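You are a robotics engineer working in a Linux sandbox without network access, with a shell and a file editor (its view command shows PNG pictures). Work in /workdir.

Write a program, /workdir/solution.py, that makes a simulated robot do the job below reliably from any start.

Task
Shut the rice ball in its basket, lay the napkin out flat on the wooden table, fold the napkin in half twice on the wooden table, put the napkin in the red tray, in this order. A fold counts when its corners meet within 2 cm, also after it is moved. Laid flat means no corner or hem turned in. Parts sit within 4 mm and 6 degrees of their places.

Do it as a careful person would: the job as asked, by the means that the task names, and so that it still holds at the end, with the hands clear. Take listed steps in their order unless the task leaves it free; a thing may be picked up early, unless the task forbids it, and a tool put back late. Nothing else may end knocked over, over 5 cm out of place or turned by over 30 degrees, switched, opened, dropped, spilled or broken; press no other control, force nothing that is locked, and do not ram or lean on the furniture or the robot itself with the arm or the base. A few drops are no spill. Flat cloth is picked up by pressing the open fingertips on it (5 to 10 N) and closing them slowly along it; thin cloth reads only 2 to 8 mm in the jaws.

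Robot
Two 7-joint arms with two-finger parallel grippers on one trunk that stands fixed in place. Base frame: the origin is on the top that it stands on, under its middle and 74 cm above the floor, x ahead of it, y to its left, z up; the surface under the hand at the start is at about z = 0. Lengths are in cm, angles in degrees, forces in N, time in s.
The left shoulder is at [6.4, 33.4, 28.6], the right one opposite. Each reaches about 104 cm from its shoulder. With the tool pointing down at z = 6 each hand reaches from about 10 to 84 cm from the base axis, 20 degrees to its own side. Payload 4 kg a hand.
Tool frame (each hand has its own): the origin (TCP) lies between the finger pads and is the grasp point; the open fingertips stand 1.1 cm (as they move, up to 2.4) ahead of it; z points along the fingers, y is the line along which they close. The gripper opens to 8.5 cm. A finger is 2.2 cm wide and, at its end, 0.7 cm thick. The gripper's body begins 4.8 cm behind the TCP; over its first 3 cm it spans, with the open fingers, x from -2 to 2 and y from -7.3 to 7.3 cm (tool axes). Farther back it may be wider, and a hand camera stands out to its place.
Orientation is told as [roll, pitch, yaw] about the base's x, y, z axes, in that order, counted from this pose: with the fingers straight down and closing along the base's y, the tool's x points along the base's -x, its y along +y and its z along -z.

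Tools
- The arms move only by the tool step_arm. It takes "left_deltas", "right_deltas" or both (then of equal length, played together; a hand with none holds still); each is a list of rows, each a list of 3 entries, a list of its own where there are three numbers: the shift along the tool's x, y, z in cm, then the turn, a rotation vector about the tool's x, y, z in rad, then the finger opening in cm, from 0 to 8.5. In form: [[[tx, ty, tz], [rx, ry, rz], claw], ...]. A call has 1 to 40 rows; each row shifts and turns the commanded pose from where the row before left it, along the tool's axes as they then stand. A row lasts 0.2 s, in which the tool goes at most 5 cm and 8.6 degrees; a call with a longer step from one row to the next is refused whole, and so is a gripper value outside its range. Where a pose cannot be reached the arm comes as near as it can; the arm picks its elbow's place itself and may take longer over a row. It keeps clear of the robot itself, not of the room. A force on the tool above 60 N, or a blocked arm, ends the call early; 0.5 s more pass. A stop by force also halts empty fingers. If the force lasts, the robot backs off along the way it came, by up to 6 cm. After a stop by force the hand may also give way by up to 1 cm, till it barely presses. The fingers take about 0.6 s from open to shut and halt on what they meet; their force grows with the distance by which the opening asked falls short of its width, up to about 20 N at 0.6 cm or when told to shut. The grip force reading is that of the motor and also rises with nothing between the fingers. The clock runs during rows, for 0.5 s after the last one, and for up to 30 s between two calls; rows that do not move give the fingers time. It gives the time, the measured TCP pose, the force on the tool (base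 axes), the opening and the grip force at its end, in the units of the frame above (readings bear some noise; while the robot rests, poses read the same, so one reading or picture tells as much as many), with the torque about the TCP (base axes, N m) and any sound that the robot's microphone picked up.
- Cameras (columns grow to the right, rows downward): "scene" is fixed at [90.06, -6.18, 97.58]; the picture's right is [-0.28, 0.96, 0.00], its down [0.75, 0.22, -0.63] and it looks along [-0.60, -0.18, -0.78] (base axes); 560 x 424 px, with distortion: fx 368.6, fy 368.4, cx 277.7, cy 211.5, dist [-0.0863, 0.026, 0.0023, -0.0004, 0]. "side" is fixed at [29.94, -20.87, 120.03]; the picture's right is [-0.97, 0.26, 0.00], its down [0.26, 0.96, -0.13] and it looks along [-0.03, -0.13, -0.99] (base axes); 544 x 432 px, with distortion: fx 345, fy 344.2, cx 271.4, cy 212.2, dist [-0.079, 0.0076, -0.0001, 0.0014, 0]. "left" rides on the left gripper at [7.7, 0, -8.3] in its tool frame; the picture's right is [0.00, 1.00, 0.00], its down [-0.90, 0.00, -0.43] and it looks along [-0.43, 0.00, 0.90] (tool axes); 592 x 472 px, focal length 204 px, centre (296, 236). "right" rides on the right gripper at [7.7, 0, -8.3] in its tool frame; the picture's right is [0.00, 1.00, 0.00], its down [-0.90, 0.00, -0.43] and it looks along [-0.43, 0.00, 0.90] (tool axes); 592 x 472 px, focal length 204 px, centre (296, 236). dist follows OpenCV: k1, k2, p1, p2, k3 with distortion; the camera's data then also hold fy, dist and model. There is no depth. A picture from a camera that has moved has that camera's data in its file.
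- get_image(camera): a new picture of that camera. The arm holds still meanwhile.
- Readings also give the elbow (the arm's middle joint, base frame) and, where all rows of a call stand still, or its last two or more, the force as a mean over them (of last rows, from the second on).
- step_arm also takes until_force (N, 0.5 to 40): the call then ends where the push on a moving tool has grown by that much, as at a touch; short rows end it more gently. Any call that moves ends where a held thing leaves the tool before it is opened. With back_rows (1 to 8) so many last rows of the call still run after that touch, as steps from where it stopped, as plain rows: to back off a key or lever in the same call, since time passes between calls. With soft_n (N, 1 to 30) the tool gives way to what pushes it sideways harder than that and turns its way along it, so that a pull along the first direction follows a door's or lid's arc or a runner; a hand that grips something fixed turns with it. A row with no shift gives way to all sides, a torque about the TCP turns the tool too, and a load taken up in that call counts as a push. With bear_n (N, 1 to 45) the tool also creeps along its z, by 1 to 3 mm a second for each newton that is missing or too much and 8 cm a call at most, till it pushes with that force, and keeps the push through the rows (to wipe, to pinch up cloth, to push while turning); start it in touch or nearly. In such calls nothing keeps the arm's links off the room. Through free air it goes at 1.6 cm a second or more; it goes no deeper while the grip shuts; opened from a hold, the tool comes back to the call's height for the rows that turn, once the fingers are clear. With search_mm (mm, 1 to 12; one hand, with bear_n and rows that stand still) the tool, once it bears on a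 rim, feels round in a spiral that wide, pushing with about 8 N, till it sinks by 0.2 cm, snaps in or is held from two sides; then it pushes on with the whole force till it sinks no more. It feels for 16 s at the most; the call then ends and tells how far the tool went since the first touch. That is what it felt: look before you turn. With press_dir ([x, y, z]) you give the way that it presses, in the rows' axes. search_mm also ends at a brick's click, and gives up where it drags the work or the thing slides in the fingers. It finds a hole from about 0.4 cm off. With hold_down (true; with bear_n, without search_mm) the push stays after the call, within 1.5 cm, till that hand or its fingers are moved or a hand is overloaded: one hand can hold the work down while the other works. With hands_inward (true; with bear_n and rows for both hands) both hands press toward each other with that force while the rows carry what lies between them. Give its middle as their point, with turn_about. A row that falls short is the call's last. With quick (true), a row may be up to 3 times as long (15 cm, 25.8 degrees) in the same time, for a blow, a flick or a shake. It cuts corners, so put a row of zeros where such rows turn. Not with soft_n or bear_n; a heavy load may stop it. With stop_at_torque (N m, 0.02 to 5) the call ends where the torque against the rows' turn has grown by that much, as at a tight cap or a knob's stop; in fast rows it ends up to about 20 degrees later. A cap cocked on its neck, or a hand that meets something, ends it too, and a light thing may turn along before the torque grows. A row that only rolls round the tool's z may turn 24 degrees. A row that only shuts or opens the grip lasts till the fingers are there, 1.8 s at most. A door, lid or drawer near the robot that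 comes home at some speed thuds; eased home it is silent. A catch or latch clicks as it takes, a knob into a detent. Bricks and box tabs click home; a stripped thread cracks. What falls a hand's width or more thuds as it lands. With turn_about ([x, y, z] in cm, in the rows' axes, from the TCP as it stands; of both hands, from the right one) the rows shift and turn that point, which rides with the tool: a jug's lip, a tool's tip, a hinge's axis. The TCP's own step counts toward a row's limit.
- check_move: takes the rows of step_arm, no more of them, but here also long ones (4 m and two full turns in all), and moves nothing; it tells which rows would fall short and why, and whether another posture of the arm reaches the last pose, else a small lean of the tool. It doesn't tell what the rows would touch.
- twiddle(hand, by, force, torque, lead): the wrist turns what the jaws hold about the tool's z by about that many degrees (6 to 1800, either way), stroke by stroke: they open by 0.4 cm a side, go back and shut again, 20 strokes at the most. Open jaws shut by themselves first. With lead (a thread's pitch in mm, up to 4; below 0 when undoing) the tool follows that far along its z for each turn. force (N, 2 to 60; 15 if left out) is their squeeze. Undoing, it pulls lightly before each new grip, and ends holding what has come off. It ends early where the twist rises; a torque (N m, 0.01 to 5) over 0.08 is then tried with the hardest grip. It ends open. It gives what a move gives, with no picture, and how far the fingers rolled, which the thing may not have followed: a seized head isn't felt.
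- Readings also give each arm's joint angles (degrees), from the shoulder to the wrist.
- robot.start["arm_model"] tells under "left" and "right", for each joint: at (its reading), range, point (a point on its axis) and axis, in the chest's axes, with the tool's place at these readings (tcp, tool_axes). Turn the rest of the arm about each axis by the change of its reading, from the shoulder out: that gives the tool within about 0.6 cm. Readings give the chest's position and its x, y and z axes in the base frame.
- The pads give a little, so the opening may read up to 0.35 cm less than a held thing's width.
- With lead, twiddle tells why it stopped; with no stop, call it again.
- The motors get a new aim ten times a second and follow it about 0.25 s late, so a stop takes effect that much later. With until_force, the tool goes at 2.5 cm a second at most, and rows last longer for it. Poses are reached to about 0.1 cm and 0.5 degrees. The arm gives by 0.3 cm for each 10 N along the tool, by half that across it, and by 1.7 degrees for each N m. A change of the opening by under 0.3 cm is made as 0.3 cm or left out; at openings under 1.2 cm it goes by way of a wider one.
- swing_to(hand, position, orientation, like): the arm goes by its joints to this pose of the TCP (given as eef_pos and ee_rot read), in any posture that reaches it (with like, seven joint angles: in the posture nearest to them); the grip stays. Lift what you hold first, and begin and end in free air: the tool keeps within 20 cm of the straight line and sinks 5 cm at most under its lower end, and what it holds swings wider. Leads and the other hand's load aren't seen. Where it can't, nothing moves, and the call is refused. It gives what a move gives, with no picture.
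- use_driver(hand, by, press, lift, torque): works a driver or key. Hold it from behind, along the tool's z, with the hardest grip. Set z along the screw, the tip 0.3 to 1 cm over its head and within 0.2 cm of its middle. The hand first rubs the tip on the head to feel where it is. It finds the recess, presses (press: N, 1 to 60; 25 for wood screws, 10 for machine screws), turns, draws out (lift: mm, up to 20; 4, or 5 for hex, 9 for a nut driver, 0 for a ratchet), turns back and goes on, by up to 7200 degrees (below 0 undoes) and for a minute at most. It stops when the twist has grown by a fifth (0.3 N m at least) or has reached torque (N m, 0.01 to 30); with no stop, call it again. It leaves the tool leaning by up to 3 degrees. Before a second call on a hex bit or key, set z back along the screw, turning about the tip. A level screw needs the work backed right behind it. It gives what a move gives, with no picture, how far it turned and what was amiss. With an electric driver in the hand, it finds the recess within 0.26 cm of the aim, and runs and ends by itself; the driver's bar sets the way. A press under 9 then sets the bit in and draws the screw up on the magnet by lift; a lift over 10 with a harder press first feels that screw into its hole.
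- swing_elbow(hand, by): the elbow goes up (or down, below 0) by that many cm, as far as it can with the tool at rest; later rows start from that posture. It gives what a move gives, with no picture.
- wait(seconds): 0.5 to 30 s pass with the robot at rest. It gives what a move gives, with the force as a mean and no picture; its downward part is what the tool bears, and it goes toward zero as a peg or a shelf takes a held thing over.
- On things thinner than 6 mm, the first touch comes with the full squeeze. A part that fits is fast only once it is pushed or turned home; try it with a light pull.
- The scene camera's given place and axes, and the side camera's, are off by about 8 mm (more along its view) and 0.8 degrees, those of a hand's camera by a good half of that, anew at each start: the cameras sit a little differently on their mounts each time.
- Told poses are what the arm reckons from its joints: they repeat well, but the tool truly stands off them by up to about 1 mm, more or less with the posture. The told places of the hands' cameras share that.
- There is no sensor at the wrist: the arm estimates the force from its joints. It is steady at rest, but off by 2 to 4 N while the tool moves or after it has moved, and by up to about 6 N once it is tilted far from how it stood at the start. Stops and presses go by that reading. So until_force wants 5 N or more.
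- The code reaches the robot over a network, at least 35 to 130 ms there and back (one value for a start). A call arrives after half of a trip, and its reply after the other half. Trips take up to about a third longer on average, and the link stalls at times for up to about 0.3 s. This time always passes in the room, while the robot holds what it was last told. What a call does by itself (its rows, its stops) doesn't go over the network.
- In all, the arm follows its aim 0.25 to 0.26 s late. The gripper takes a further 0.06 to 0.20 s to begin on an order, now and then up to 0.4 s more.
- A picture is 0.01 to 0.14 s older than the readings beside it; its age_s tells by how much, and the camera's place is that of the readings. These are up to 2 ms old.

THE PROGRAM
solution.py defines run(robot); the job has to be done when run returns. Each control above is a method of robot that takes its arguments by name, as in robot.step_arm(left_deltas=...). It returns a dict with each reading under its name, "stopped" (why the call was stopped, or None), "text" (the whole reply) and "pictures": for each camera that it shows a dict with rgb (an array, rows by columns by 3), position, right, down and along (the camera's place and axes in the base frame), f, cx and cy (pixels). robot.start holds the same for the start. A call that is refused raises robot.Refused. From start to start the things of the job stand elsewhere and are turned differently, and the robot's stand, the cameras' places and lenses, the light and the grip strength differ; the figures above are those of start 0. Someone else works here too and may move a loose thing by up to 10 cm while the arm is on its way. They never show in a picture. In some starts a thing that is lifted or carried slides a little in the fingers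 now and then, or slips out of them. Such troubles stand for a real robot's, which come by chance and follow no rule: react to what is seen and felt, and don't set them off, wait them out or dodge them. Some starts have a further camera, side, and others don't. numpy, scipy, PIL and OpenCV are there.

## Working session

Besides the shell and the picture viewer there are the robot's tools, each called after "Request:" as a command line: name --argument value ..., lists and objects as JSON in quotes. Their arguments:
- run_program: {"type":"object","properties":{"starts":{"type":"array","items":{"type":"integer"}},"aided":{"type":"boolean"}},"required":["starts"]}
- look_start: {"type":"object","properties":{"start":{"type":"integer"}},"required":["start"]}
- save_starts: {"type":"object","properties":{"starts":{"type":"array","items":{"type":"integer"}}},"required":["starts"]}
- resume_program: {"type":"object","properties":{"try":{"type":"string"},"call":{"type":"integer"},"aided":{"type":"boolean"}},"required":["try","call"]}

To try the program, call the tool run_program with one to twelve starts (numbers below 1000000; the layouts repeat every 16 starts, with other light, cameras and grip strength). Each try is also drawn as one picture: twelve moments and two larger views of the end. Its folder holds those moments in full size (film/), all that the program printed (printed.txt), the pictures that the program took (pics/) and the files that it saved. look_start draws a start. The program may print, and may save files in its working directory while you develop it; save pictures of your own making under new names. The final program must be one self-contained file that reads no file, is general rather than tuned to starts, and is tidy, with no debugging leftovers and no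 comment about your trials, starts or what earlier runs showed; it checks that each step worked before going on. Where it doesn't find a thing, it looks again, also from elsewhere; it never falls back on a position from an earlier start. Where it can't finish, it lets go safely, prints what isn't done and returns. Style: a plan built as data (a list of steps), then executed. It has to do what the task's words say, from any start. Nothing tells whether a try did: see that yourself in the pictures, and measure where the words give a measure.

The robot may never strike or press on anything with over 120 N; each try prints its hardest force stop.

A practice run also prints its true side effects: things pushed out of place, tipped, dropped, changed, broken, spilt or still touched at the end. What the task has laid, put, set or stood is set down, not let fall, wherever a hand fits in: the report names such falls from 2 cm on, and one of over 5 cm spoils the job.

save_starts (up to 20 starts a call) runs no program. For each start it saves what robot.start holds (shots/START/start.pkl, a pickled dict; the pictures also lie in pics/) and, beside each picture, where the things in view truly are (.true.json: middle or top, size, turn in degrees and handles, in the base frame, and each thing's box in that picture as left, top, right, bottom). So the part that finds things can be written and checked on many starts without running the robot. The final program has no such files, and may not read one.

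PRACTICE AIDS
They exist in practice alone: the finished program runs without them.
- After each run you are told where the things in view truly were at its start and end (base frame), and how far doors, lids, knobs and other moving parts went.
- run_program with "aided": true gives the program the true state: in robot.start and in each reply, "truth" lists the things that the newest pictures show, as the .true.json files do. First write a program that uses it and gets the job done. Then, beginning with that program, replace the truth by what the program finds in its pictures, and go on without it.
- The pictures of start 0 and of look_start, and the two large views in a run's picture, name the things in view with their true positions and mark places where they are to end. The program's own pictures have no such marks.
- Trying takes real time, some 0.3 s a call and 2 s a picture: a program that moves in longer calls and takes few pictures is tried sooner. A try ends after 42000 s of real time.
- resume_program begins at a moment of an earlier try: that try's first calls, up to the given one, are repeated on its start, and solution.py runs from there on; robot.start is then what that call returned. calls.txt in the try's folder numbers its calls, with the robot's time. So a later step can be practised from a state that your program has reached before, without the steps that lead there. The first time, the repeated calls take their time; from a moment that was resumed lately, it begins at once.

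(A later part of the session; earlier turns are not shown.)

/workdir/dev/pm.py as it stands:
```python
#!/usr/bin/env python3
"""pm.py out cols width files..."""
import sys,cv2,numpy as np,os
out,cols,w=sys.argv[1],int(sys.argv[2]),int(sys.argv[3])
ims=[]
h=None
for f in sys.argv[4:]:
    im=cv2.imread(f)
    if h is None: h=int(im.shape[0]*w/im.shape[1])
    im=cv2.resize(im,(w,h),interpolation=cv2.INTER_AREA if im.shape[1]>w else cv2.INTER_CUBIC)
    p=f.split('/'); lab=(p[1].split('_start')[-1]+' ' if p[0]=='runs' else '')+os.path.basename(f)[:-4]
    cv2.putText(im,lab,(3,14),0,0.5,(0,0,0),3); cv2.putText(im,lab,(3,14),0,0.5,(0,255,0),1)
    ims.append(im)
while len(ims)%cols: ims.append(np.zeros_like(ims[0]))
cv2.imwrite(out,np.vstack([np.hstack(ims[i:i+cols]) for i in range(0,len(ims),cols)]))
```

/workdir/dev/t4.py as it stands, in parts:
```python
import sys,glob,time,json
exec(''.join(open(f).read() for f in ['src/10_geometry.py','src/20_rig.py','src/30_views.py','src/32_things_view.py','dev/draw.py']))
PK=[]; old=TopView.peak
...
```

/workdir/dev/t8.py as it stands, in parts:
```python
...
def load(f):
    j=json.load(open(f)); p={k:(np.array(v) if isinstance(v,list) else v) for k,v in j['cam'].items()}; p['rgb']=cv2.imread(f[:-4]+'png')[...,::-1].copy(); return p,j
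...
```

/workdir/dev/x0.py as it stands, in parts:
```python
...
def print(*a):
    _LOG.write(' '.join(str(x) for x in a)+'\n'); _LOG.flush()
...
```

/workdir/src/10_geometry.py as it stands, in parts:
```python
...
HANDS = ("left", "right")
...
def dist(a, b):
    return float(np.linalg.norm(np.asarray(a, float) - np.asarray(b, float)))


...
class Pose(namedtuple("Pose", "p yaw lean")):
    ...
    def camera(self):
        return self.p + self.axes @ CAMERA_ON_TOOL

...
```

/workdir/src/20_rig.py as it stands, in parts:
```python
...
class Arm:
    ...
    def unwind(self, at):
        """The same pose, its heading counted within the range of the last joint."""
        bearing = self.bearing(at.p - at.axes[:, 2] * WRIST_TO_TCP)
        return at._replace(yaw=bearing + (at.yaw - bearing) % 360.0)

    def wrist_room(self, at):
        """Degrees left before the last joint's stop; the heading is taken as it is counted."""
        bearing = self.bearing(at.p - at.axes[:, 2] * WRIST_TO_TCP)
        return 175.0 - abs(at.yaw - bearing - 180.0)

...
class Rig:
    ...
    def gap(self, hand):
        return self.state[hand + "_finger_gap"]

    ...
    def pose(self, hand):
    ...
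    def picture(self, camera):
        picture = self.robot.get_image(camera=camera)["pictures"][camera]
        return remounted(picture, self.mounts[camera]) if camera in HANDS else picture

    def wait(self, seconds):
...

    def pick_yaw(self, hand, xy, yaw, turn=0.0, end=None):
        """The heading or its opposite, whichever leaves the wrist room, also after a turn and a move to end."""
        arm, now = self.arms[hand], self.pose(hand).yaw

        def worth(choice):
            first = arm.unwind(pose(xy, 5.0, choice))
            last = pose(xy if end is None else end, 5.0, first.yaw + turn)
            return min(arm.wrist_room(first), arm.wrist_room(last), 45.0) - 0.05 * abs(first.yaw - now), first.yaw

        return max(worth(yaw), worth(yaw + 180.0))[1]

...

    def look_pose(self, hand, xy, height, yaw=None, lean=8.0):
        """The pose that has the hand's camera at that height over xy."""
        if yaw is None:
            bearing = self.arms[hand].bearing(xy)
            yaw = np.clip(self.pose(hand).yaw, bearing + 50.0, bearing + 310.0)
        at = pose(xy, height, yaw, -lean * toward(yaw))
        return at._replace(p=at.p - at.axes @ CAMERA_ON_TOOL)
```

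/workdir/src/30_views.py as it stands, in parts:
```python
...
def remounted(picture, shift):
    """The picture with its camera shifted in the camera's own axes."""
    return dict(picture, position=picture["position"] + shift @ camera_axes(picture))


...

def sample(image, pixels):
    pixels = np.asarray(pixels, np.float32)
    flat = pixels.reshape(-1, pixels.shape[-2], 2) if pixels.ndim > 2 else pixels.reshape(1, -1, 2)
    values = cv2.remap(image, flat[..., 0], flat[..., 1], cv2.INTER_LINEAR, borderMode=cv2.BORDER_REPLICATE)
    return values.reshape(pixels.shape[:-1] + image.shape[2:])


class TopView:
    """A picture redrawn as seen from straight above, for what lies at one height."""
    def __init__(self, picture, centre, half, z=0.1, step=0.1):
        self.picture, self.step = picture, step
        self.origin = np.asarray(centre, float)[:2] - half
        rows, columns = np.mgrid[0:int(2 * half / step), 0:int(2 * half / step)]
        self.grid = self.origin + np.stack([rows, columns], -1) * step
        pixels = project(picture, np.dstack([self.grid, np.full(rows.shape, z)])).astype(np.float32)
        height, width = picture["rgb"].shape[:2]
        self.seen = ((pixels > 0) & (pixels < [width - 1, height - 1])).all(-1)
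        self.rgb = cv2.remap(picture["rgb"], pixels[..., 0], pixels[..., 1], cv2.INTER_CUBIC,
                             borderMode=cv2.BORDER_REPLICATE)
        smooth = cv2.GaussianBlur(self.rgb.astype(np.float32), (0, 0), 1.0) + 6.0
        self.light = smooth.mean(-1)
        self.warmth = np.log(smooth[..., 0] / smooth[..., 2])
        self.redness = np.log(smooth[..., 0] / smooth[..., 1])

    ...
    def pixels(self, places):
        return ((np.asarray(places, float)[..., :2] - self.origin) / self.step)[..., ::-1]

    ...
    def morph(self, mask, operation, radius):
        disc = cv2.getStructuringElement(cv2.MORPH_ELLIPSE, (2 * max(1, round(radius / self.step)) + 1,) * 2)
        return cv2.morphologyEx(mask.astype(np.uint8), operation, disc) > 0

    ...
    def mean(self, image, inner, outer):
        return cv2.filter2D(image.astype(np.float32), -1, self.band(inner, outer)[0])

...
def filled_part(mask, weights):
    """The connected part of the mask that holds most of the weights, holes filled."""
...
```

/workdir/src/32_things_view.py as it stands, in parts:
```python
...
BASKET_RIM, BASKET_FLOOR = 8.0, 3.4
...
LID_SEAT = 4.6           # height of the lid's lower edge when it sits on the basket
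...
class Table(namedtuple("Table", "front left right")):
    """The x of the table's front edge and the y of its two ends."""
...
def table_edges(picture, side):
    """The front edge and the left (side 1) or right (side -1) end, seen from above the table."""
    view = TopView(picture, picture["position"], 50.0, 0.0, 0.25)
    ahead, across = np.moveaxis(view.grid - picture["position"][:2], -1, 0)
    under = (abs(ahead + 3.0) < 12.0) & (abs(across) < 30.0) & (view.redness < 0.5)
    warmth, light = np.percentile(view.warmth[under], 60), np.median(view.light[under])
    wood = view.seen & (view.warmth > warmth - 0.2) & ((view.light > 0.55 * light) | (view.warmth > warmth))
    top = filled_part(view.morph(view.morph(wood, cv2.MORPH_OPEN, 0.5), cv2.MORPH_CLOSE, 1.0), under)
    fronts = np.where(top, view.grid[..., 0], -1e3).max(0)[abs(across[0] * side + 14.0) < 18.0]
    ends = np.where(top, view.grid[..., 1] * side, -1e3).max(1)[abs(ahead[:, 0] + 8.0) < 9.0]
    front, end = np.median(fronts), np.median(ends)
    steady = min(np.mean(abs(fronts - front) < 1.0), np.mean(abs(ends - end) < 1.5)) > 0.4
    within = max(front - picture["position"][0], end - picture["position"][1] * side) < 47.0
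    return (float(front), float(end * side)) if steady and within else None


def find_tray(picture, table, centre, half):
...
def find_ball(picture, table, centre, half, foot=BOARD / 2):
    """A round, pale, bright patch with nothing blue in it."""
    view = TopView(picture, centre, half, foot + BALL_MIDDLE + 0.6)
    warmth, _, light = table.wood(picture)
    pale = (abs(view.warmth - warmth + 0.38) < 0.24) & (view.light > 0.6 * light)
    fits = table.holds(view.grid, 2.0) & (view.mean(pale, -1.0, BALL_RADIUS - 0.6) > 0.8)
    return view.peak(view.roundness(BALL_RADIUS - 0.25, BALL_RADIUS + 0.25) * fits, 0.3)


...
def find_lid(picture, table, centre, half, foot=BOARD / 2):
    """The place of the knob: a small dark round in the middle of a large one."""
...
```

```bash
cd /workdir && d=runs/041_start8; python3 dev/pm.py v/m.png 4 440 $d/p022_right.png $d/p024_left.png $d/p038_right.png $d/p047_left.png $d/p055_right.png $d/p058_left.png $d/p069_right.png $d/p097_right.png
```

```text
(no output)
```

View /workdir/v/m.png

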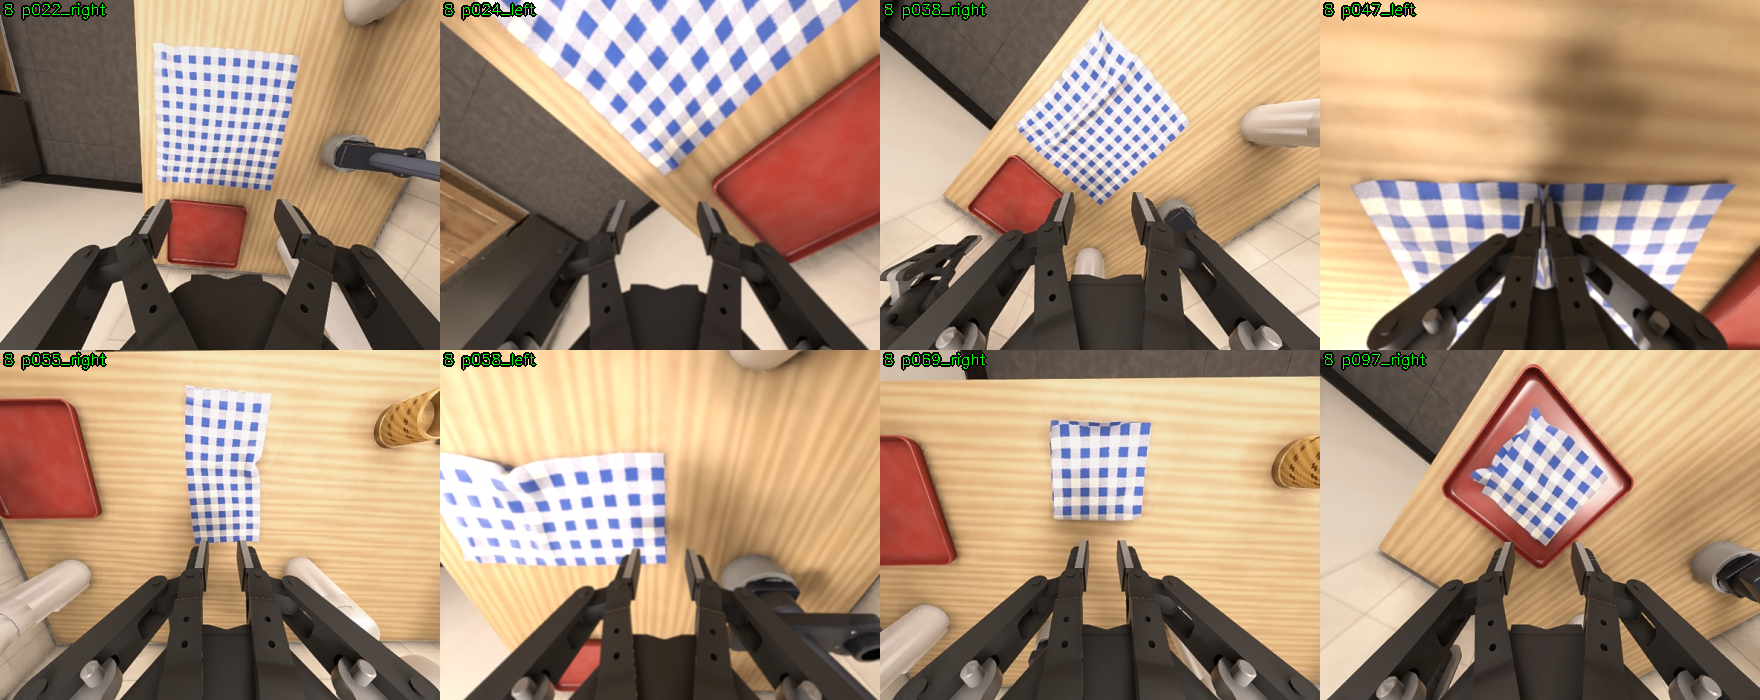

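```bash
cd /workdir && cat dev/e16.py; for d in runs/02[89]_* runs/03[0-5]_*; do echo "== $d $(grep -m1 '^V=' $d/solution.py)"; grep -E "NAP|PINCH|MISS" $d/log.txt | cut -c1-120 | tail -9; done
```

```text
def rel(tag):
    oc=own(); log('   REL',tag,oc[0],np.round(oc-oc[0],1)[1:],'max %.1f'%max(dist(a,b) for a in oc for b in oc),'top',TRUTH['napkin']['top_z'])
def open_toward(rig,hands,way,opening,**o):
    gaps=np.linspace(1.3,opening,max(4,int(opening))); shifts=np.diff([0,*gaps])/2; rig.asked.update({h:opening for h in hands})
    rig.play({h:[[(rig.pose(h).axes.T@np.r_[way*t,0.]).tolist(),[0.]*3,float(g)] for g,t in zip(gaps,shifts)] for h in hands},**o)
def run(robot):
    robot,rig=begin(robot); see(rig,'right',C(),26,'f1'); K=Pinch(*V.get('K',(4,8,.4)))
    oc=own()[:,:2]; f=oc[np.argsort(oc[:,0])]; front,rear=f[2:],f[:2]; u=unit(rear.mean(0)-front.mean(0))
    hem=front.mean(0); hem=hem+u*min((front-hem)@u); e=left_of(u); e=e*np.sign(e[1]); out=V.get('out',.4); sp=V.get('splay',0)
    spots=[('right',8.7,-1)] if V.get('one') else [('left',17.4-V.get('li',1.6),1),('right',V.get('ri',1.6),-1)]
    G={h:rig.reachable(h,hem+e*y+u*(K.opening/2-out),0,heading(-e*k),-e*k*sp) for h,y,k in spots}
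    hover(rig,G,K.opening); edge_pinch(rig,G,u,K,V.get('share',.5)); shots(rig,'1pinch')
    P={h:rig.pose(h) for h in G}; g=K.opening-out; travel=35-2*g+V.get('over',0); H=V.get('H',8)
    def at(s,z,pitch=0): return {h:tip_pose(P[h].tips[:2]+u*s,z,P[h].yaw,P[h].lean+u*pitch) for h in G}
    def go(st,speed=2.): rig.sweep({h:[s[h] for s in st] for h in G},speed)
    if V.get('S'):
        L=35-g; x0=V.get('x0',12)
        go([at(0,2),at(x0*.5,L*.6),at(x0,L+2.5)],3.5); rel('hung'); rig.wait(1.)
        go([at(x0+4,L-.5),at(x0+12,L-9),at(x0+20.5,L-17.5)],2.2); rel('half'); rig.picture('scene')
        oc=own()[:,:2]; low=oc[np.argsort(own()[:,2])[:2]].mean(0); s1=float((low-P['right'].tips[:2])@u)+g; s0=x0+20.5; z0=L-17.5
        go([at(s0+(s1-s0)*a,z) for a,z in ((.3,z0*.8),(.7,z0*.45),(1,2),(1,.6))],2.); rel('down')
        open_toward(rig,G,-u,K.opening+.5); rel('opened')
    else:
        pt=V.get('pitch',0)
        go([at(travel*a,z,pt*b) for a,z,b in ((.02,2,0),(.15,H*.7,0),(.5,H,.5),(.85,H*.7,1),(1,2.5,1),(1,V.get('down',.9),1))]); rel('down')
        op=V.get('op',4); open_toward(rig,G,u*V.get('ow',-1),op); rel('opened'); shots(rig,'2open')
        go([at(travel+s,z,pt) for s,z in V.get('sweep',((op/2+3,1.2),))],1.); rel('swept')
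    rig.rise(G,5); shots(rig,'3swept'); overview(rig,C(),'f2',30,15); rel('end')
== runs/028_start8 V=dict(T='corner',K=(5,8,.5),H=24,ang=90,**{'in':4})
   NAP f2 [[17.1,-5.5,0.1],[18.2,-4.6,1.6],[17.2,-5.1,0.9],[17.2,-5.7,0.7]] 0.26 top 1.70
   PINCH [0.21] bias [2.6]
   NAP pinched [[17.8,-5.0,0.1],[20.0,-3.0,1.4],[18.0,-4.1,0.9],[18.0,-5.1,1.1]] 0.25 top 2.40
   NAP f3 [[26.8,0.3,0.5],[29.8,-2.5,1.4],[29.4,5.0,0.7],[26.5,0.6,0.1]] 0.31 top 3.70
== runs/029_start8 V=dict(T='loop',K=(4.5,8,.5),z=.5,share=0,**{'in':1.3})
   NAP f2 [[17.1,-5.5,0.1],[18.2,-4.6,1.6],[17.2,-5.1,0.9],[17.2,-5.7,0.7]] 0.26 top 1.70
   PINCH [0.39,0.21]
   NAP hung [[18.0,-10.0,0.1],[16.3,-11.1,3.4],[16.8,-5.5,0.1],[16.8,-7.6,0.3]] 0.08 top 18.60
   NAP laid [[22.1,-10.5,0.1],[25.9,-10.9,1.9],[20.9,-4.1,1.0],[20.1,-7.3,0.9]] 0.28 top 3.10
   NAP f3 [[22.1,-10.5,0.1],[25.9,-11.0,1.9],[20.8,-4.1,1.0],[20.0,-7.4,0.9]] 0.29 top 3.20
== runs/030_start8 V=dict(T='press',K=(6.8,9,.5),share=0,**{'in':3.0})
   NAP f2 [[17.1,-5.5,0.1],[18.2,-4.6,1.6],[17.2,-5.1,0.9],[17.2,-5.7,0.7]] 0.26 top 1.70
   PINCH [0.39,0.85] [array([31.61, 8.92, 0.33]),array([31.43146288,-4.33569415, 0.29001866])]
   NAP pinched [[20.0,-5.9,0.1],[21.4,-5.0,1.7],[19.9,-5.1,1.1],[20.0,-6.0,0.7]] 0.18 top 3.40
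   NAP hung [[18.9,-11.3,5.5],[16.4,-10.4,8.0],[17.1,-10.2,6.1],[17.1,-11.5,6.1]] 0.06 top 20.60
   NAP laid [[28.7,-12.5,0.1],[30.1,-10.7,1.6],[28.4,-10.6,1.1],[28.6,-12.2,1.2]] 0.20 top 3.60
   NAP f3 [[28.4,-12.2,0.1],[29.7,-10.3,1.5],[28.1,-10.1,1.0],[28.2,-11.8,1.1]] 0.24 top 2.90
== runs/031_start8 V=dict(K=(7.4,8,.5),op=3,ow=0,sweep=((3,1.2),(10,1.2)))
   NAP f1 [[17.1,-5.7,0.1],[52.7,-6.2,0.1],[52.1,-6.7,0.1],[17.2,-5.8,0.9]] 0.50 top 1.40
   PINCH [0.28,0.69] [array([46.0442754 , 9.50992537, 0.11000373]),array([45.80717611,-4.62602321, 0.11006344])]
   NAP pinched [[18.3,-6.1,0.1],[46.1,-6.1,0.1],[46.0,-6.6,0.6],[18.4,-6.2,0.9]] 0.41 top 3.20
   NAP f2 [[17.3,-5.8,0.1],[19.7,-5.0,1.1],[16.3,-4.9,0.9],[17.4,-6.0,0.9]] 0.27 top 1.90
== runs/032_start8 V=dict(one=1,op=3,ow=0,sweep=((6,1.2),))
   NAP f1 [[17.1,-5.7,0.1],[52.7,-6.2,0.1],[52.1,-6.7,0.1],[17.2,-5.8,0.9]] 0.50 top 1.40
   PINCH [0.44] [array([49.26587385, 2.30862541, 0.05001866])]
   NAP pinched [[17.4,-5.7,0.1],[52.7,-5.1,0.1],[52.0,-5.7,0.6],[17.6,-5.7,0.9]] 0.49 top 1.70
   NAP f2 [[17.4,-5.7,0.1],[18.1,-5.5,0.7],[17.2,-5.6,0.8],[17.5,-5.9,0.7]] 0.25 top 1.70
== runs/033_start8 V=dict(ri=5,li=2,splay=8,op=3,ow=0,sweep=((6,1.2),))
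   NAP f1 [[17.1,-5.7,0.1],[52.7,-6.2,0.1],[52.1,-6.7,0.1],[17.2,-5.8,0.9]] 0.50 top 1.40
   PINCH [0.23,0.44] [array([49.34252523, 8.91936869, 0.28385801]),array([49.19167541,-1.14900373, 0.18384693])]
   NAP pinched [[17.6,-5.6,0.1],[50.9,-5.1,0.5],[50.6,-5.8,1.4],[17.7,-5.7,0.9]] 0.46 top 2.10
   NAP f2 [[17.6,-5.6,0.1],[16.8,-4.5,0.8],[15.9,-5.5,1.7],[17.6,-5.9,0.5]] 0.25 top 2.40
== runs/034_start8 V=dict(S=1,x0=6)
   NAP f1 [[17.1,-5.7,0.1],[52.7,-6.2,0.1],[52.1,-6.7,0.1],[17.2,-5.8,0.9]] 0.50 top 1.40
   PINCH [0.21,0.39] [array([49.41837112, 9.33127073, 0.11002985]),array([49.19863977,-4.62590401, 0.11001866])]
   NAP pinched [[17.6,-5.7,0.1],[50.2,-5.8,0.0],[49.3,-6.6,0.5],[17.7,-5.8,0.9]] 0.47 top 2.00
   NAP f2 [[42.5,-3.9,0.6],[39.6,-5.7,0.3],[39.6,-6.2,0.4],[40.2,-4.9,0.1]] 0.27 top 2.70
== runs/035_start8 V=dict()
   NAP f2 [[17.4,-5.7,0.1],[18.1,-5.5,0.7],[17.2,-5.6,0.8],[17.5,-5.9,0.7]] 0.25 top 1.70
```

```bash
cd /workdir && grep -E "REL" runs/03[1-4]_*/log.txt | cut -c6-150; python3 dev/pm.py v/m.png 4 400 runs/032_start8/p*.png | head; ls runs/032_start8 runs/034_start8 | tr '\n' ' '
```

```text
031_start8/log.txt:   REL down [17.3,-5.8,0.1] [[7.5,0.4,0.5],[7.5,-0.2,0.8],[0.1,-0.1,0.8]] max 7.5 top 3.90
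031_start8/log.txt:   REL opened [17.3,-5.8,0.1] [[8.6,0.5,0.5],[8.5,0.1,1.1],[0.1,-0.1,0.8]] max 8.6 top 3.80
031_start8/log.txt:   REL swept [17.3,-5.8,0.1] [[2.4,0.8,1.0],[-1.0,0.9,0.8],[0.1,-0.2,0.8]] max 3.4 top 1.90
031_start8/log.txt:   REL end [17.3,-5.8,0.1] [[2.4,0.8,1.0],[-1.0,0.9,0.8],[0.1,-0.2,0.8]] max 3.4 top 1.90
032_start8/log.txt:   REL down [17.4,-5.6,0.1] [[9.0,3.8,2.0],[6.8,0.6,2.1],[0.1,-0.1,0.8]] max 10.0 top 2.70
032_start8/log.txt:   REL opened [17.4,-5.7,0.1] [[1.6,0.6,2.8],[1.5,0.1,3.0],[0.1,-0.1,0.9]] max 3.4 top 3.10
032_start8/log.txt:   REL swept [17.4,-5.7,0.1] [[0.7,0.2,0.6],[-0.2,0.1,0.7],[0.1,-0.2,0.6]] max 0.9 top 1.70
032_start8/log.txt:   REL end [17.4,-5.7,0.1] [[0.7,0.2,0.6],[-0.2,0.1,0.7],[0.1,-0.2,0.6]] max 0.9 top 1.70
033_start8/log.txt:   REL down [17.6,-5.6,0.1] [[5.5,1.1,1.1],[5.1,0.2,1.5],[0.1,-0.1,0.9]] max 5.7 top 2.50
033_start8/log.txt:   REL opened [17.6,-5.6,0.1] [[6.2,0.6,0.5],[5.4,-0.1,1.2],[0.1,-0.2,0.8]] max 6.2 top 3.00
033_start8/log.txt:   REL swept [17.6,-5.6,0.1] [[2.3,1.9,3.2],[1.5,0.4,2.9],[0.0,-0.3,0.6]] max 4.4 top 3.30
033_start8/log.txt:   REL end [17.6,-5.6,0.1] [[-0.8,1.1,0.7],[-1.7,0.1,1.6],[0.0,-0.3,0.4]] max 2.3 top 2.40
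034_start8/log.txt:   REL hung [43.7,-4.2,0.7] [[-0.3,-1.6,32.5],[-0.6,-2.3,33.5],[-1.4,-0.1,0.7]] max 33.6 top 35.40
034_start8/log.txt:   REL half [42.5,-3.9,0.5] [[-19.5,-1.6,12.7],[-19.7,-2.2,13.7],[-2.4,-1.0,-0.4]] max 24.1 top 15.40
034_start8/log.txt:   REL down [42.5,-3.9,0.5] [[-4.4,-1.8,-0.4],[-4.7,-2.4,0.5],[-2.4,-1.0,-0.4]] max 5.3 top 2.80
034_start8/log.txt:   REL opened [42.5,-3.9,0.6] [[-2.9,-1.8,-0.3],[-2.9,-2.3,-0.2],[-2.3,-1.0,-0.5]] max 3.7 top 2.70
034_start8/log.txt:   REL end [42.5,-3.9,0.6] [[-2.9,-1.8,-0.3],[-2.9,-2.3,-0.2],[-2.3,-1.0,-0.5]] max 3.7 top 2.70
runs/032_start8: calls.txt f1.png f2.png film film.png log.txt p001_scene.json p001_scene.png p002_right.json p002_right.png p008_left.json p008_left.png p009_right.json p009_right.png p012_left.json p012_left.png p013_right.json p013_right.png p016_left.json p016_left.png p017_right.json p017_right.png p019_right.json p019_right.png pics printed.txt s_1pinch_l.png s_1pinch_r.png s_2open_l.png s_2open_r.png s_3swept_l.png s_3swept_r.png solution.py  runs/034_start8: calls.txt f1.png f2.png film film.png log.txt p001_scene.json p001_scene.png p002_right.json p002_right.png p010_left.json p010_left.png p011_right.json p011_right.png p015_scene.json p015_scene.png p019_left.json p019_left.png p020_right.json p020_right.png p022_right.json p022_right.png pics printed.txt s_1pinch_l.png s_1pinch_r.png s_3swept_l.png s_3swept_r.png solution.py 
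```

```bash
cd /workdir && d=runs/010_start16; e=runs/010_start28; ls $d/p*.png | tr '\n' ' '; python3 dev/pm.py v/m.png 4 440 $(ls $d/p*right.png | sed -n '1p;5,12p') $(ls $e/p*right.png | sed -n '1p;6,7p'); cat dev/t6.py dev/t5.py
```

```text
runs/010_start16/p003_left.png runs/010_start16/p005_right.png runs/010_start16/p007_right.png runs/010_start16/p010_right.png runs/010_start16/p012_right.png runs/010_start16/p014_right.png runs/010_start16/p016_right.png runs/010_start16/p025_right.png runs/010_start16/p029_right.png runs/010_start16/p031_right.png runs/010_start16/p035_right.png runs/010_start16/p037_right.png runs/010_start16/p042_right.png import sys,glob,time,json,re
exec(''.join(open(f).read() for f in ['src/10_geometry.py','src/20_rig.py','src/30_views.py','src/35_cloth_view.py','src/36_weave_view.py','dev/draw.py']))
def getpose(st,hand):
    turn = Rotation.from_euler("xyz", st[hand + "_ee_rot"], degrees=True); down = turn.apply([0.0, 0.0, -1.0])
    lean = unit(down[:2]) * np.degrees(np.arccos(np.clip(-down[2], -1.0, 1.0)))
    level = Rotation.from_rotvec([lean[1], -lean[0], 0.0], degrees=True).inv() * turn
    return Pose(np.array(st[hand + "_eef_pos"], float), heading(level.apply([1, 0, 0])), lean)
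if __name__=='__main__':
  for s,n in ((0,76),(3,70),(4,62),(5,50),(8,60),(5,67)):
    p,T,st=load('runs/008_start%d/p%03d_right.png'%(s,n)); at=getpose(st,'right'); oc=np.array(T['napkin']['own_corners'])[:,:2]
    a=unit(at.axes[:2,1]); o=np.argsort((oc-at.tips[:2])@toward(at.yaw))[:2]
    print(s,jaws_middle(p),[round(crease_offset(p,at,k)@a,2) for k in (1.3,1.8,2.5,3.3)],'truth',((oc[o].mean(0)-at.tips[:2])@a).round(2),oc[o].tolist())
import sys,glob,time,json,re
exec(''.join(open(f).read() for f in ['src/10_geometry.py','src/20_rig.py','src/30_views.py','src/35_cloth_view.py','src/36_weave_view.py','dev/draw.py']))
ims=[]
for s in (0,3,4,5,8,9,10,11):
    L=open('runs/008_start%d/log.txt'%s).read().split('\n'); n=None
    for l in L:
        m=re.match(r'#(\d+) pic right',l)
        if m: n=int(m.group(1))
        m=re.match(r' +SEE (o\d|f1)',l)
        if m:
            p,T,_=load('runs/008_start%d/p%03d_right.png'%(s,n)); tb=T['wooden table']['top']
            v=TopView(p,[tb[0]+19,-4],26); g=v.grid; cl=Cloth.find(v,(g[...,0]<tb[0]+39.5)&(g[...,1]<tb[1]+69.5-27.2))
            t=time.time(); w=Weave(cl); o=w.on_cloth(cl.outline[::3]); lo,hi=w.marks.min(0),w.marks.max(0)
            ext=[]
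            for a in (0,1):
                b=1-a; bins=np.clip(((o[:,b]-lo[b]+CHECK)//(2*CHECK)).astype(int),-1,10); k=range(int((hi[b]-lo[b])/3.5+.5)+1)
                ext+=[np.array([lo[a]-o[bins==i,a].min() if (bins==i).any() else np.nan for i in k]),np.array([o[bins==i,a].max()-hi[a] if (bins==i).any() else np.nan for i in k])]
            print(s,m.group(1),T['napkin']['lies_open'],len(w.marks),((hi-lo)/3.5+1).round(),*['%.1f..%.1f'%(np.nanmin(e),np.nanmax(e)) for e in ext],'%.2fs'%(time.time()-t))
```

View /workdir/v/m.png

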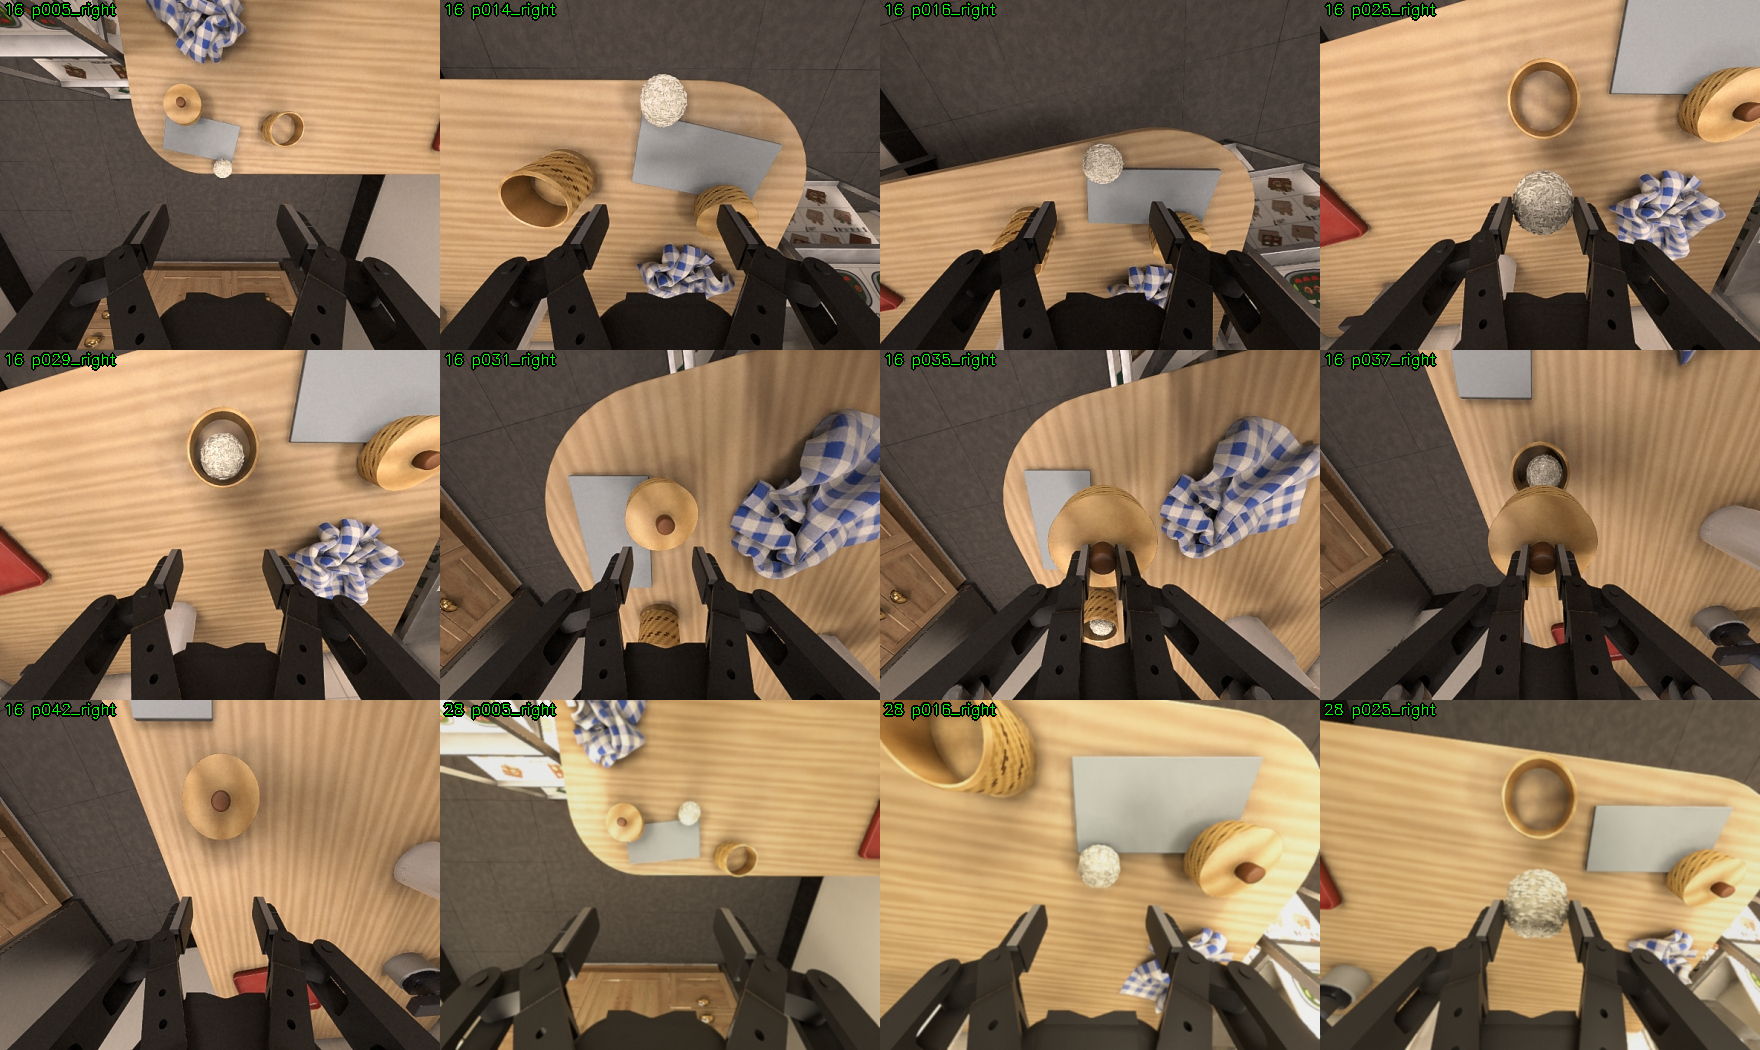

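```bash
cd /workdir && python3 - <<'E'
import re
def sub(f,a,b,n=1):
    s=open(f).read(); assert s.count(a)>=1,(f,a); open(f,'w').write(s.replace(a,b) if n==0 else s.replace(a,b,n))
sub('src/20_rig.py','''        return remounted(picture, self.mounts[camera]) if camera in HANDS else picture
''','''        if camera not in HANDS: return picture  #DEV
        return dict(remounted(picture, self.mounts[camera]), gap=self.gap(camera))
''')
sub('src/20_rig.py','''    def pick_yaw(self, hand, xy, yaw, turn=0.0, end=None):
        """The heading or its opposite, whichever leaves the wrist room, also after a turn and a move to end."""
        arm, now = self.arms[hand], self.pose(hand).yaw

        def worth(choice):
            first = arm.unwind(pose(xy, 5.0, choice))
            last = pose(xy if end is None else end, 5.0, first.yaw + turn)
            return min(arm.wrist_room(first), arm.wrist_room(last), 45.0) - 0.05 * abs(first.yaw - now), first.yaw
''','''    def pick_yaw(self, hand, xy, yaw, turn=0.0, later=()):
        """The heading or its opposite, whichever leaves the wrist room, also after a turn at the later places."""
        arm, now = self.arms[hand], self.pose(hand).yaw

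        def worth(choice):
            first = arm.unwind(pose(xy, 5.0, choice))
            rooms = [arm.wrist_room(at) for at in [first] + [pose(place, 5.0, first.yaw + turn) for place in later]]
            return min(*rooms, 45.0) - 0.05 * abs(first.yaw - now), first.yaw
''')
sub('src/20_rig.py','''    def look_pose(self, hand, xy, height, yaw=None, lean=8.0):
        """The pose that has the hand's camera at that height over xy."""
        if yaw is None:
            bearing = self.arms[hand].bearing(xy)
            yaw = np.clip(self.pose(hand).yaw, bearing + 50.0, bearing + 310.0)
        at''','''    def free_yaw(self, hand, xy, multiple=1):
        """The heading nearest to the present one that leaves the wrist room over xy."""
        arm, now = self.arms[hand], self.pose(hand).yaw
        free = [yaw for yaw in range(-180, 541, multiple) if arm.wrist_room(pose(xy, 5.0, yaw)) > 35.0]
        return min(free, key=lambda yaw: abs(yaw - now))

    def look_pose(self, hand, xy, height, yaw=None, lean=5.0):
        """The pose that has the hand's camera at that height over xy."""
        yaw = self.free_yaw(hand, xy) if yaw is None else yaw
        at''')
sub('src/30_views.py','''def sample(image, pixels):''','''def behind_gripper(picture, pixels):
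    """Whether the hand's own fingers or body cover these pixels of its camera."""
    out = abs(pixels[..., 0] - picture["cx"]) / picture["f"] - picture["gap"] / 24.6
    down = (pixels[..., 1] - picture["cy"]) / picture["f"] - 0.05 - 0.007 * picture["gap"]
    return (down > 0.35) | ((down > 0.0) & (out > -0.05 - 0.2 * down) & (out < 0.18 + 1.5 * down))


def sample(image, pixels):''')
sub('src/30_views.py','''.all(-1)
        self.rgb''','''.all(-1) & ~behind_gripper(picture, pixels)
        self.rgb''')
sub('src/32_things_view.py','''    front, end = np.median(fronts), np.median(ends)
    steady = min(np.mean(abs(fronts - front) < 1.0), np.mean(abs(ends - end) < 1.5)) > 0.4
''','''    front, end = np.median(fronts), np.percentile(ends, 30)
    steady = min(np.mean(abs(fronts - front) < 1.0), np.mean(abs(ends - end) < 1.5)) > 0.3
''')
sub('src/32_things_view.py','RADIUS + 0.25) * fits, 0.3)','RADIUS + 0.25) * fits, 0.33)')
E
cat > dev/t9.py <<'E'
exec(open('dev/t8.py').read().split("if __name__")[0])
def ld(f):
    p,j=load(f); hand=f.split('_')[-1][:-5]; p['gap']=j['state'][hand+'_finger_gap']; return p,j
if __name__=='__main__':
  for d in sorted(glob.glob('runs/010_*')):
    P=[ld(f) for f in sorted(glob.glob(d+'/p0*right.json'))]; L=ld(glob.glob(d+'/p0*left.json')[0])
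    T=P[4][1]['truth']; tb=T['wooden table']['top']; tt=np.array([tb[0]+39,tb[1]+69.5,tb[1]-69.5]); table=Table(*tt)
    a,b=table_edges(L[0],1),table_edges(P[0][0],-1); out=[]
    for n,f in (('rice basket',find_basket),('woven lid',find_lid),('sticky rice ball',find_ball)):
        c=np.array(T[n]['centre'][:2]); r=f(P[0][0],table,np.array([42,-68]),28); out.append(None if r is None else round(dist(r,c),1))
    for k,n,f in ((1,'rice basket',find_basket),(3,'woven lid',find_lid),(4,'sticky rice ball',find_ball),(5,'sticky rice ball',find_ball),(6,'rice basket',find_basket),(8,'woven lid',find_lid)):
        c=np.array(P[k][1]['truth'][n]['centre'][:2]); r=f(P[k][0],table,c+[2,1],14); out.append(None if r is None else round(dist(r,c),1))
    c=np.array(T['rice basket']['centre'][:2])
    out+=[find_ball(P[7][0],table,c,7,BASKET_FLOOR) is not None,find_ball(P[1][0],table,c,7,BASKET_FLOOR) is not None,find_lid(P[11][0],table,c,7,LID_SEAT) is not None]
    tr=find_tray(L[0],table,np.array([36,5]),32)
    print(d[-2:],a and np.round(a-tt[[0,1]],1),b and np.round(b-tt[[0,2]],1),out,tr and round(dist(tr.middle,T['red tray']['centre'][:2]),1))
E
python3 dev/t9.py
```

```text
16 [0.7 0.5] [ 0.9 -0.5] [0.2, 0.6, 0.1, 0.1, 0.4, 0.3, 0.3, 0.3, 0.6, True, False, True] 0.8
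17 [2.  1.4] [ 1.2 -0.7] [0.3, 0.1, 0.3, 0.1, 0.5, 0.2, 0.3, 0.3, 0.7, False, False, True] 0.5
18 [2.  0.9] [ 1. -0.] [0.3, 0.8, 0.4, 0.2, 0.4, 0.3, 0.3, 0.2, 0.5, True, False, False] 1.1
19 [1.3 0.7] [ 1.  -1.7] [1.4, 1.1, 0.9, 0.8, 0.6, 1.0, 1.0, 0.9, 0.6, True, False, True] 0.7
22 [ 1.2 -0. ] None [0.5, 0.5, 0.4, 0.3, 0.5, 0.3, 0.2, 0.4, 0.3, True, False, True] 0.3
23 [0.2 0.5] [0.9 0.2] [0.2, 0.7, 0.4, 0.5, 0.9, 0.5, 0.3, 0.4, 0.6, True, False, True] 0.8
24 [0.9 1.3] [1.7 0. ] [1.0, 0.5, 1.2, 0.7, 1.0, 0.4, 1.2, 0.8, 1.1, True, False, True] 0.7
25 [1.1 0.7] [ 1.7 -0.3] [1.0, 0.6, 0.9, 0.7, 0.6, 0.7, 0.3, 0.6, 0.3, True, False, True] 0.1
26 [0.5 1.5] [ 0.1 -0.7] [0.7, 0.9, 0.6, 0.4, 0.5, 0.5, 0.5, 0.5, 0.4, True, False, True] 0.7
27 [0.9 0.2] [ 0.8 -0.2] [0.3, 0.5, 0.3, 0.1, 0.3, 0.2, 0.5, 0.2, 0.4, True, False, True] 0.3
28 [1.1 0.6] [1.5 7.2] [0.2, 0.6, 0.1, 0.3, 0.1, 0.2, 0.6, 0.2, 0.1, True, False, True] 1.1
29 [ 0.3 -0.1] [ 1.  -0.7] [0.4, 0.2, 0.4, 0.5, 0.8, 0.4, 0.5, 0.4, 0.7, True, False, True] 0.5
```

```bash
cd /workdir && cat > dev/t10.py <<'E'
exec(open('dev/t9.py').read().split("\nif __name__")[0])
ims=[]
for d in sorted(glob.glob('runs/010_*')):
    picture,j=ld(d+'/p005_right.json'); side=-1
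    view = TopView(picture, picture["position"], 50.0, 0.0, 0.25)
    ahead, across = np.moveaxis(view.grid - picture["position"][:2], -1, 0)
    under = (abs(ahead + 3.0) < 12.0) & (abs(across) < 30.0) & (view.redness < 0.5)
    warmth, light = np.percentile(view.warmth[under], 60), np.median(view.light[under])
    wood = view.seen & (view.warmth > warmth - 0.2) & ((view.light > 0.55 * light) | (view.warmth > warmth))
    top = filled_part(view.morph(view.morph(wood, cv2.MORPH_OPEN, 0.5), cv2.MORPH_CLOSE, 1.0), under)
    im=view.rgb[...,::-1].copy(); cv2.drawContours(im,cv2.findContours(top.astype(np.uint8),0,1)[0],-1,(0,255,0),1)
    y=int(view.pixels([0,j['truth']['wooden table']['top'][1]-69.5])[0]); im[:,y]=(0,0,255); ims.append(im[60:300,30:330])
cv2.imwrite('v/m.png',np.vstack([np.hstack(ims[i:i+4]) for i in (0,4,8)]))
E
python3 dev/t10.py
```

```text
(no output)
```

View /workdir/v/m.png

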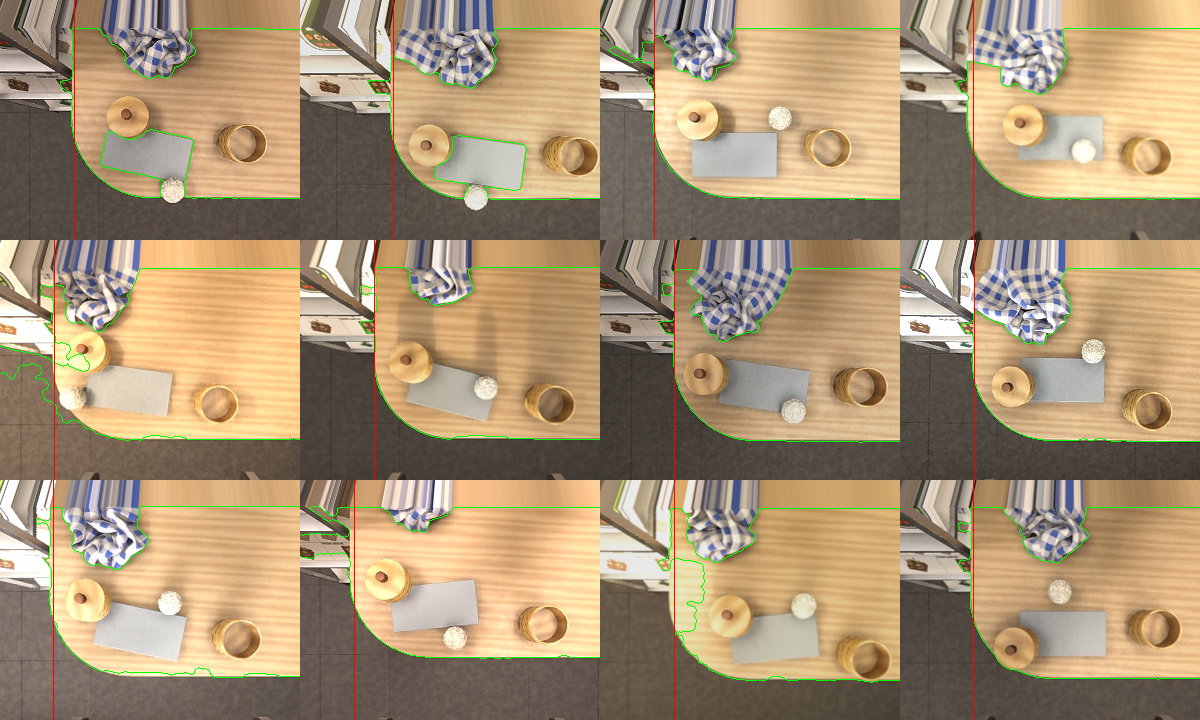

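```bash
cd /workdir && cat > dev/t10.py <<'E'
exec(open('dev/t9.py').read().split("\nif __name__")[0])
ims=[]
for d in sorted(glob.glob('runs/010_*')):
  o=[]
  for f,side in (('p005_right',-1),('p003_left',1)):
    picture,j=ld(d+'/%s.json'%f)
    view = TopView(picture, picture["position"], 50.0, 0.0, 0.25)
    ahead, across = np.moveaxis(view.grid - picture["position"][:2], -1, 0)
    under = (abs(ahead + 3.0) < 12.0) & (abs(across) < 30.0) & (view.redness < 0.5)
    warmth, light = np.percentile(view.warmth[under], 60), np.median(view.light[under])
    wood = view.seen & (view.warmth > warmth - np.where(view.light>0.9*light, 0.3 if side<0 else 0.2, 0.2)) & (view.light > 0.55 * light)
    top = filled_part(view.morph(view.morph(wood, cv2.MORPH_OPEN, 0.5), cv2.MORPH_CLOSE, 1.0), under)
    im=view.rgb[...,::-1].copy(); cv2.drawContours(im,cv2.findContours(top.astype(np.uint8),0,1)[0],-1,(0,255,0),1)
    tb=j['truth']['wooden table']['top']
    y=int(view.pixels([0,tb[1]+side*69.5])[0]); im[:,y]=(0,0,255)
    if side>0: ims.append(im[60:300,90:390])
    fronts = np.where(top, view.grid[..., 0], -1e3).max(0)[abs(across[0] * side + 14.0) < 18.0]
    ends = np.where(top, view.grid[..., 1] * side, -1e3).max(1)[abs(ahead[:, 0] + 8.0) < 9.0]
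    o+=[np.round(np.median(fronts)-tb[0]-39,1),np.round(np.percentile(ends,[20,35,50,65,80])-side*tb[1]-69.5,1)]
  print(d[-2:],*o)
cv2.imwrite('v/m.png',np.vstack([np.hstack(ims[i:i+4]) for i in (0,4,8)]))
E
python3 dev/t10.py
```

```text
16 0.9 [0.5 0.8 0.8 0.8 0.8] 0.7 [0.5 0.5 0.5 0.5 0.5]
17 1.2 [ 1.   1.   8.5  9.2 21.2] 2.0 [1.4 1.7 1.7 1.7 1.7]
18 1.0 [0.3 0.3 0.3 0.5 2.3] 2.0 [0.6 1.1 1.1 1.1 1.1]
19 1.0 [1.7 1.7 2.  2.  6.5] 1.3 [0.7 0.7 0.7 0.7 0.7]
22 1.2 [ 2.1 21.1 21.1 21.1 21.1] 1.2 [-0.  -0.  -0.  -0.   0.2]
23 0.9 [0.1 0.1 0.1 0.1 1.1] 0.2 [0.5 0.5 0.5 0.5 0.7]
24 1.7 [ 0.   0.2  0.2  5.6 19.2] 0.9 [1.  1.3 1.3 1.3 1.3]
25 1.7 [0.3 0.3 0.5 0.5 0.8] 1.1 [0.7 0.7 0.7 0.7 0.7]
26 0.4 [1.  1.  1.2 1.2 1.5] 0.5 [1.5 1.5 1.5 1.5 1.5]
27 0.8 [-0.5  0.5  1.   2.9  5. ] 0.9 [-0.3  0.2  0.2  0.4  0.5]
28 1.5 [1.  1.3 1.3 1.8 1.8] 1.1 [0.6 0.6 0.6 0.6 0.8]
29 1.0 [0.7 1.  1.  1.  1. ] 0.3 [-0.1 -0.1 -0.1 -0.1 -0.1]
```

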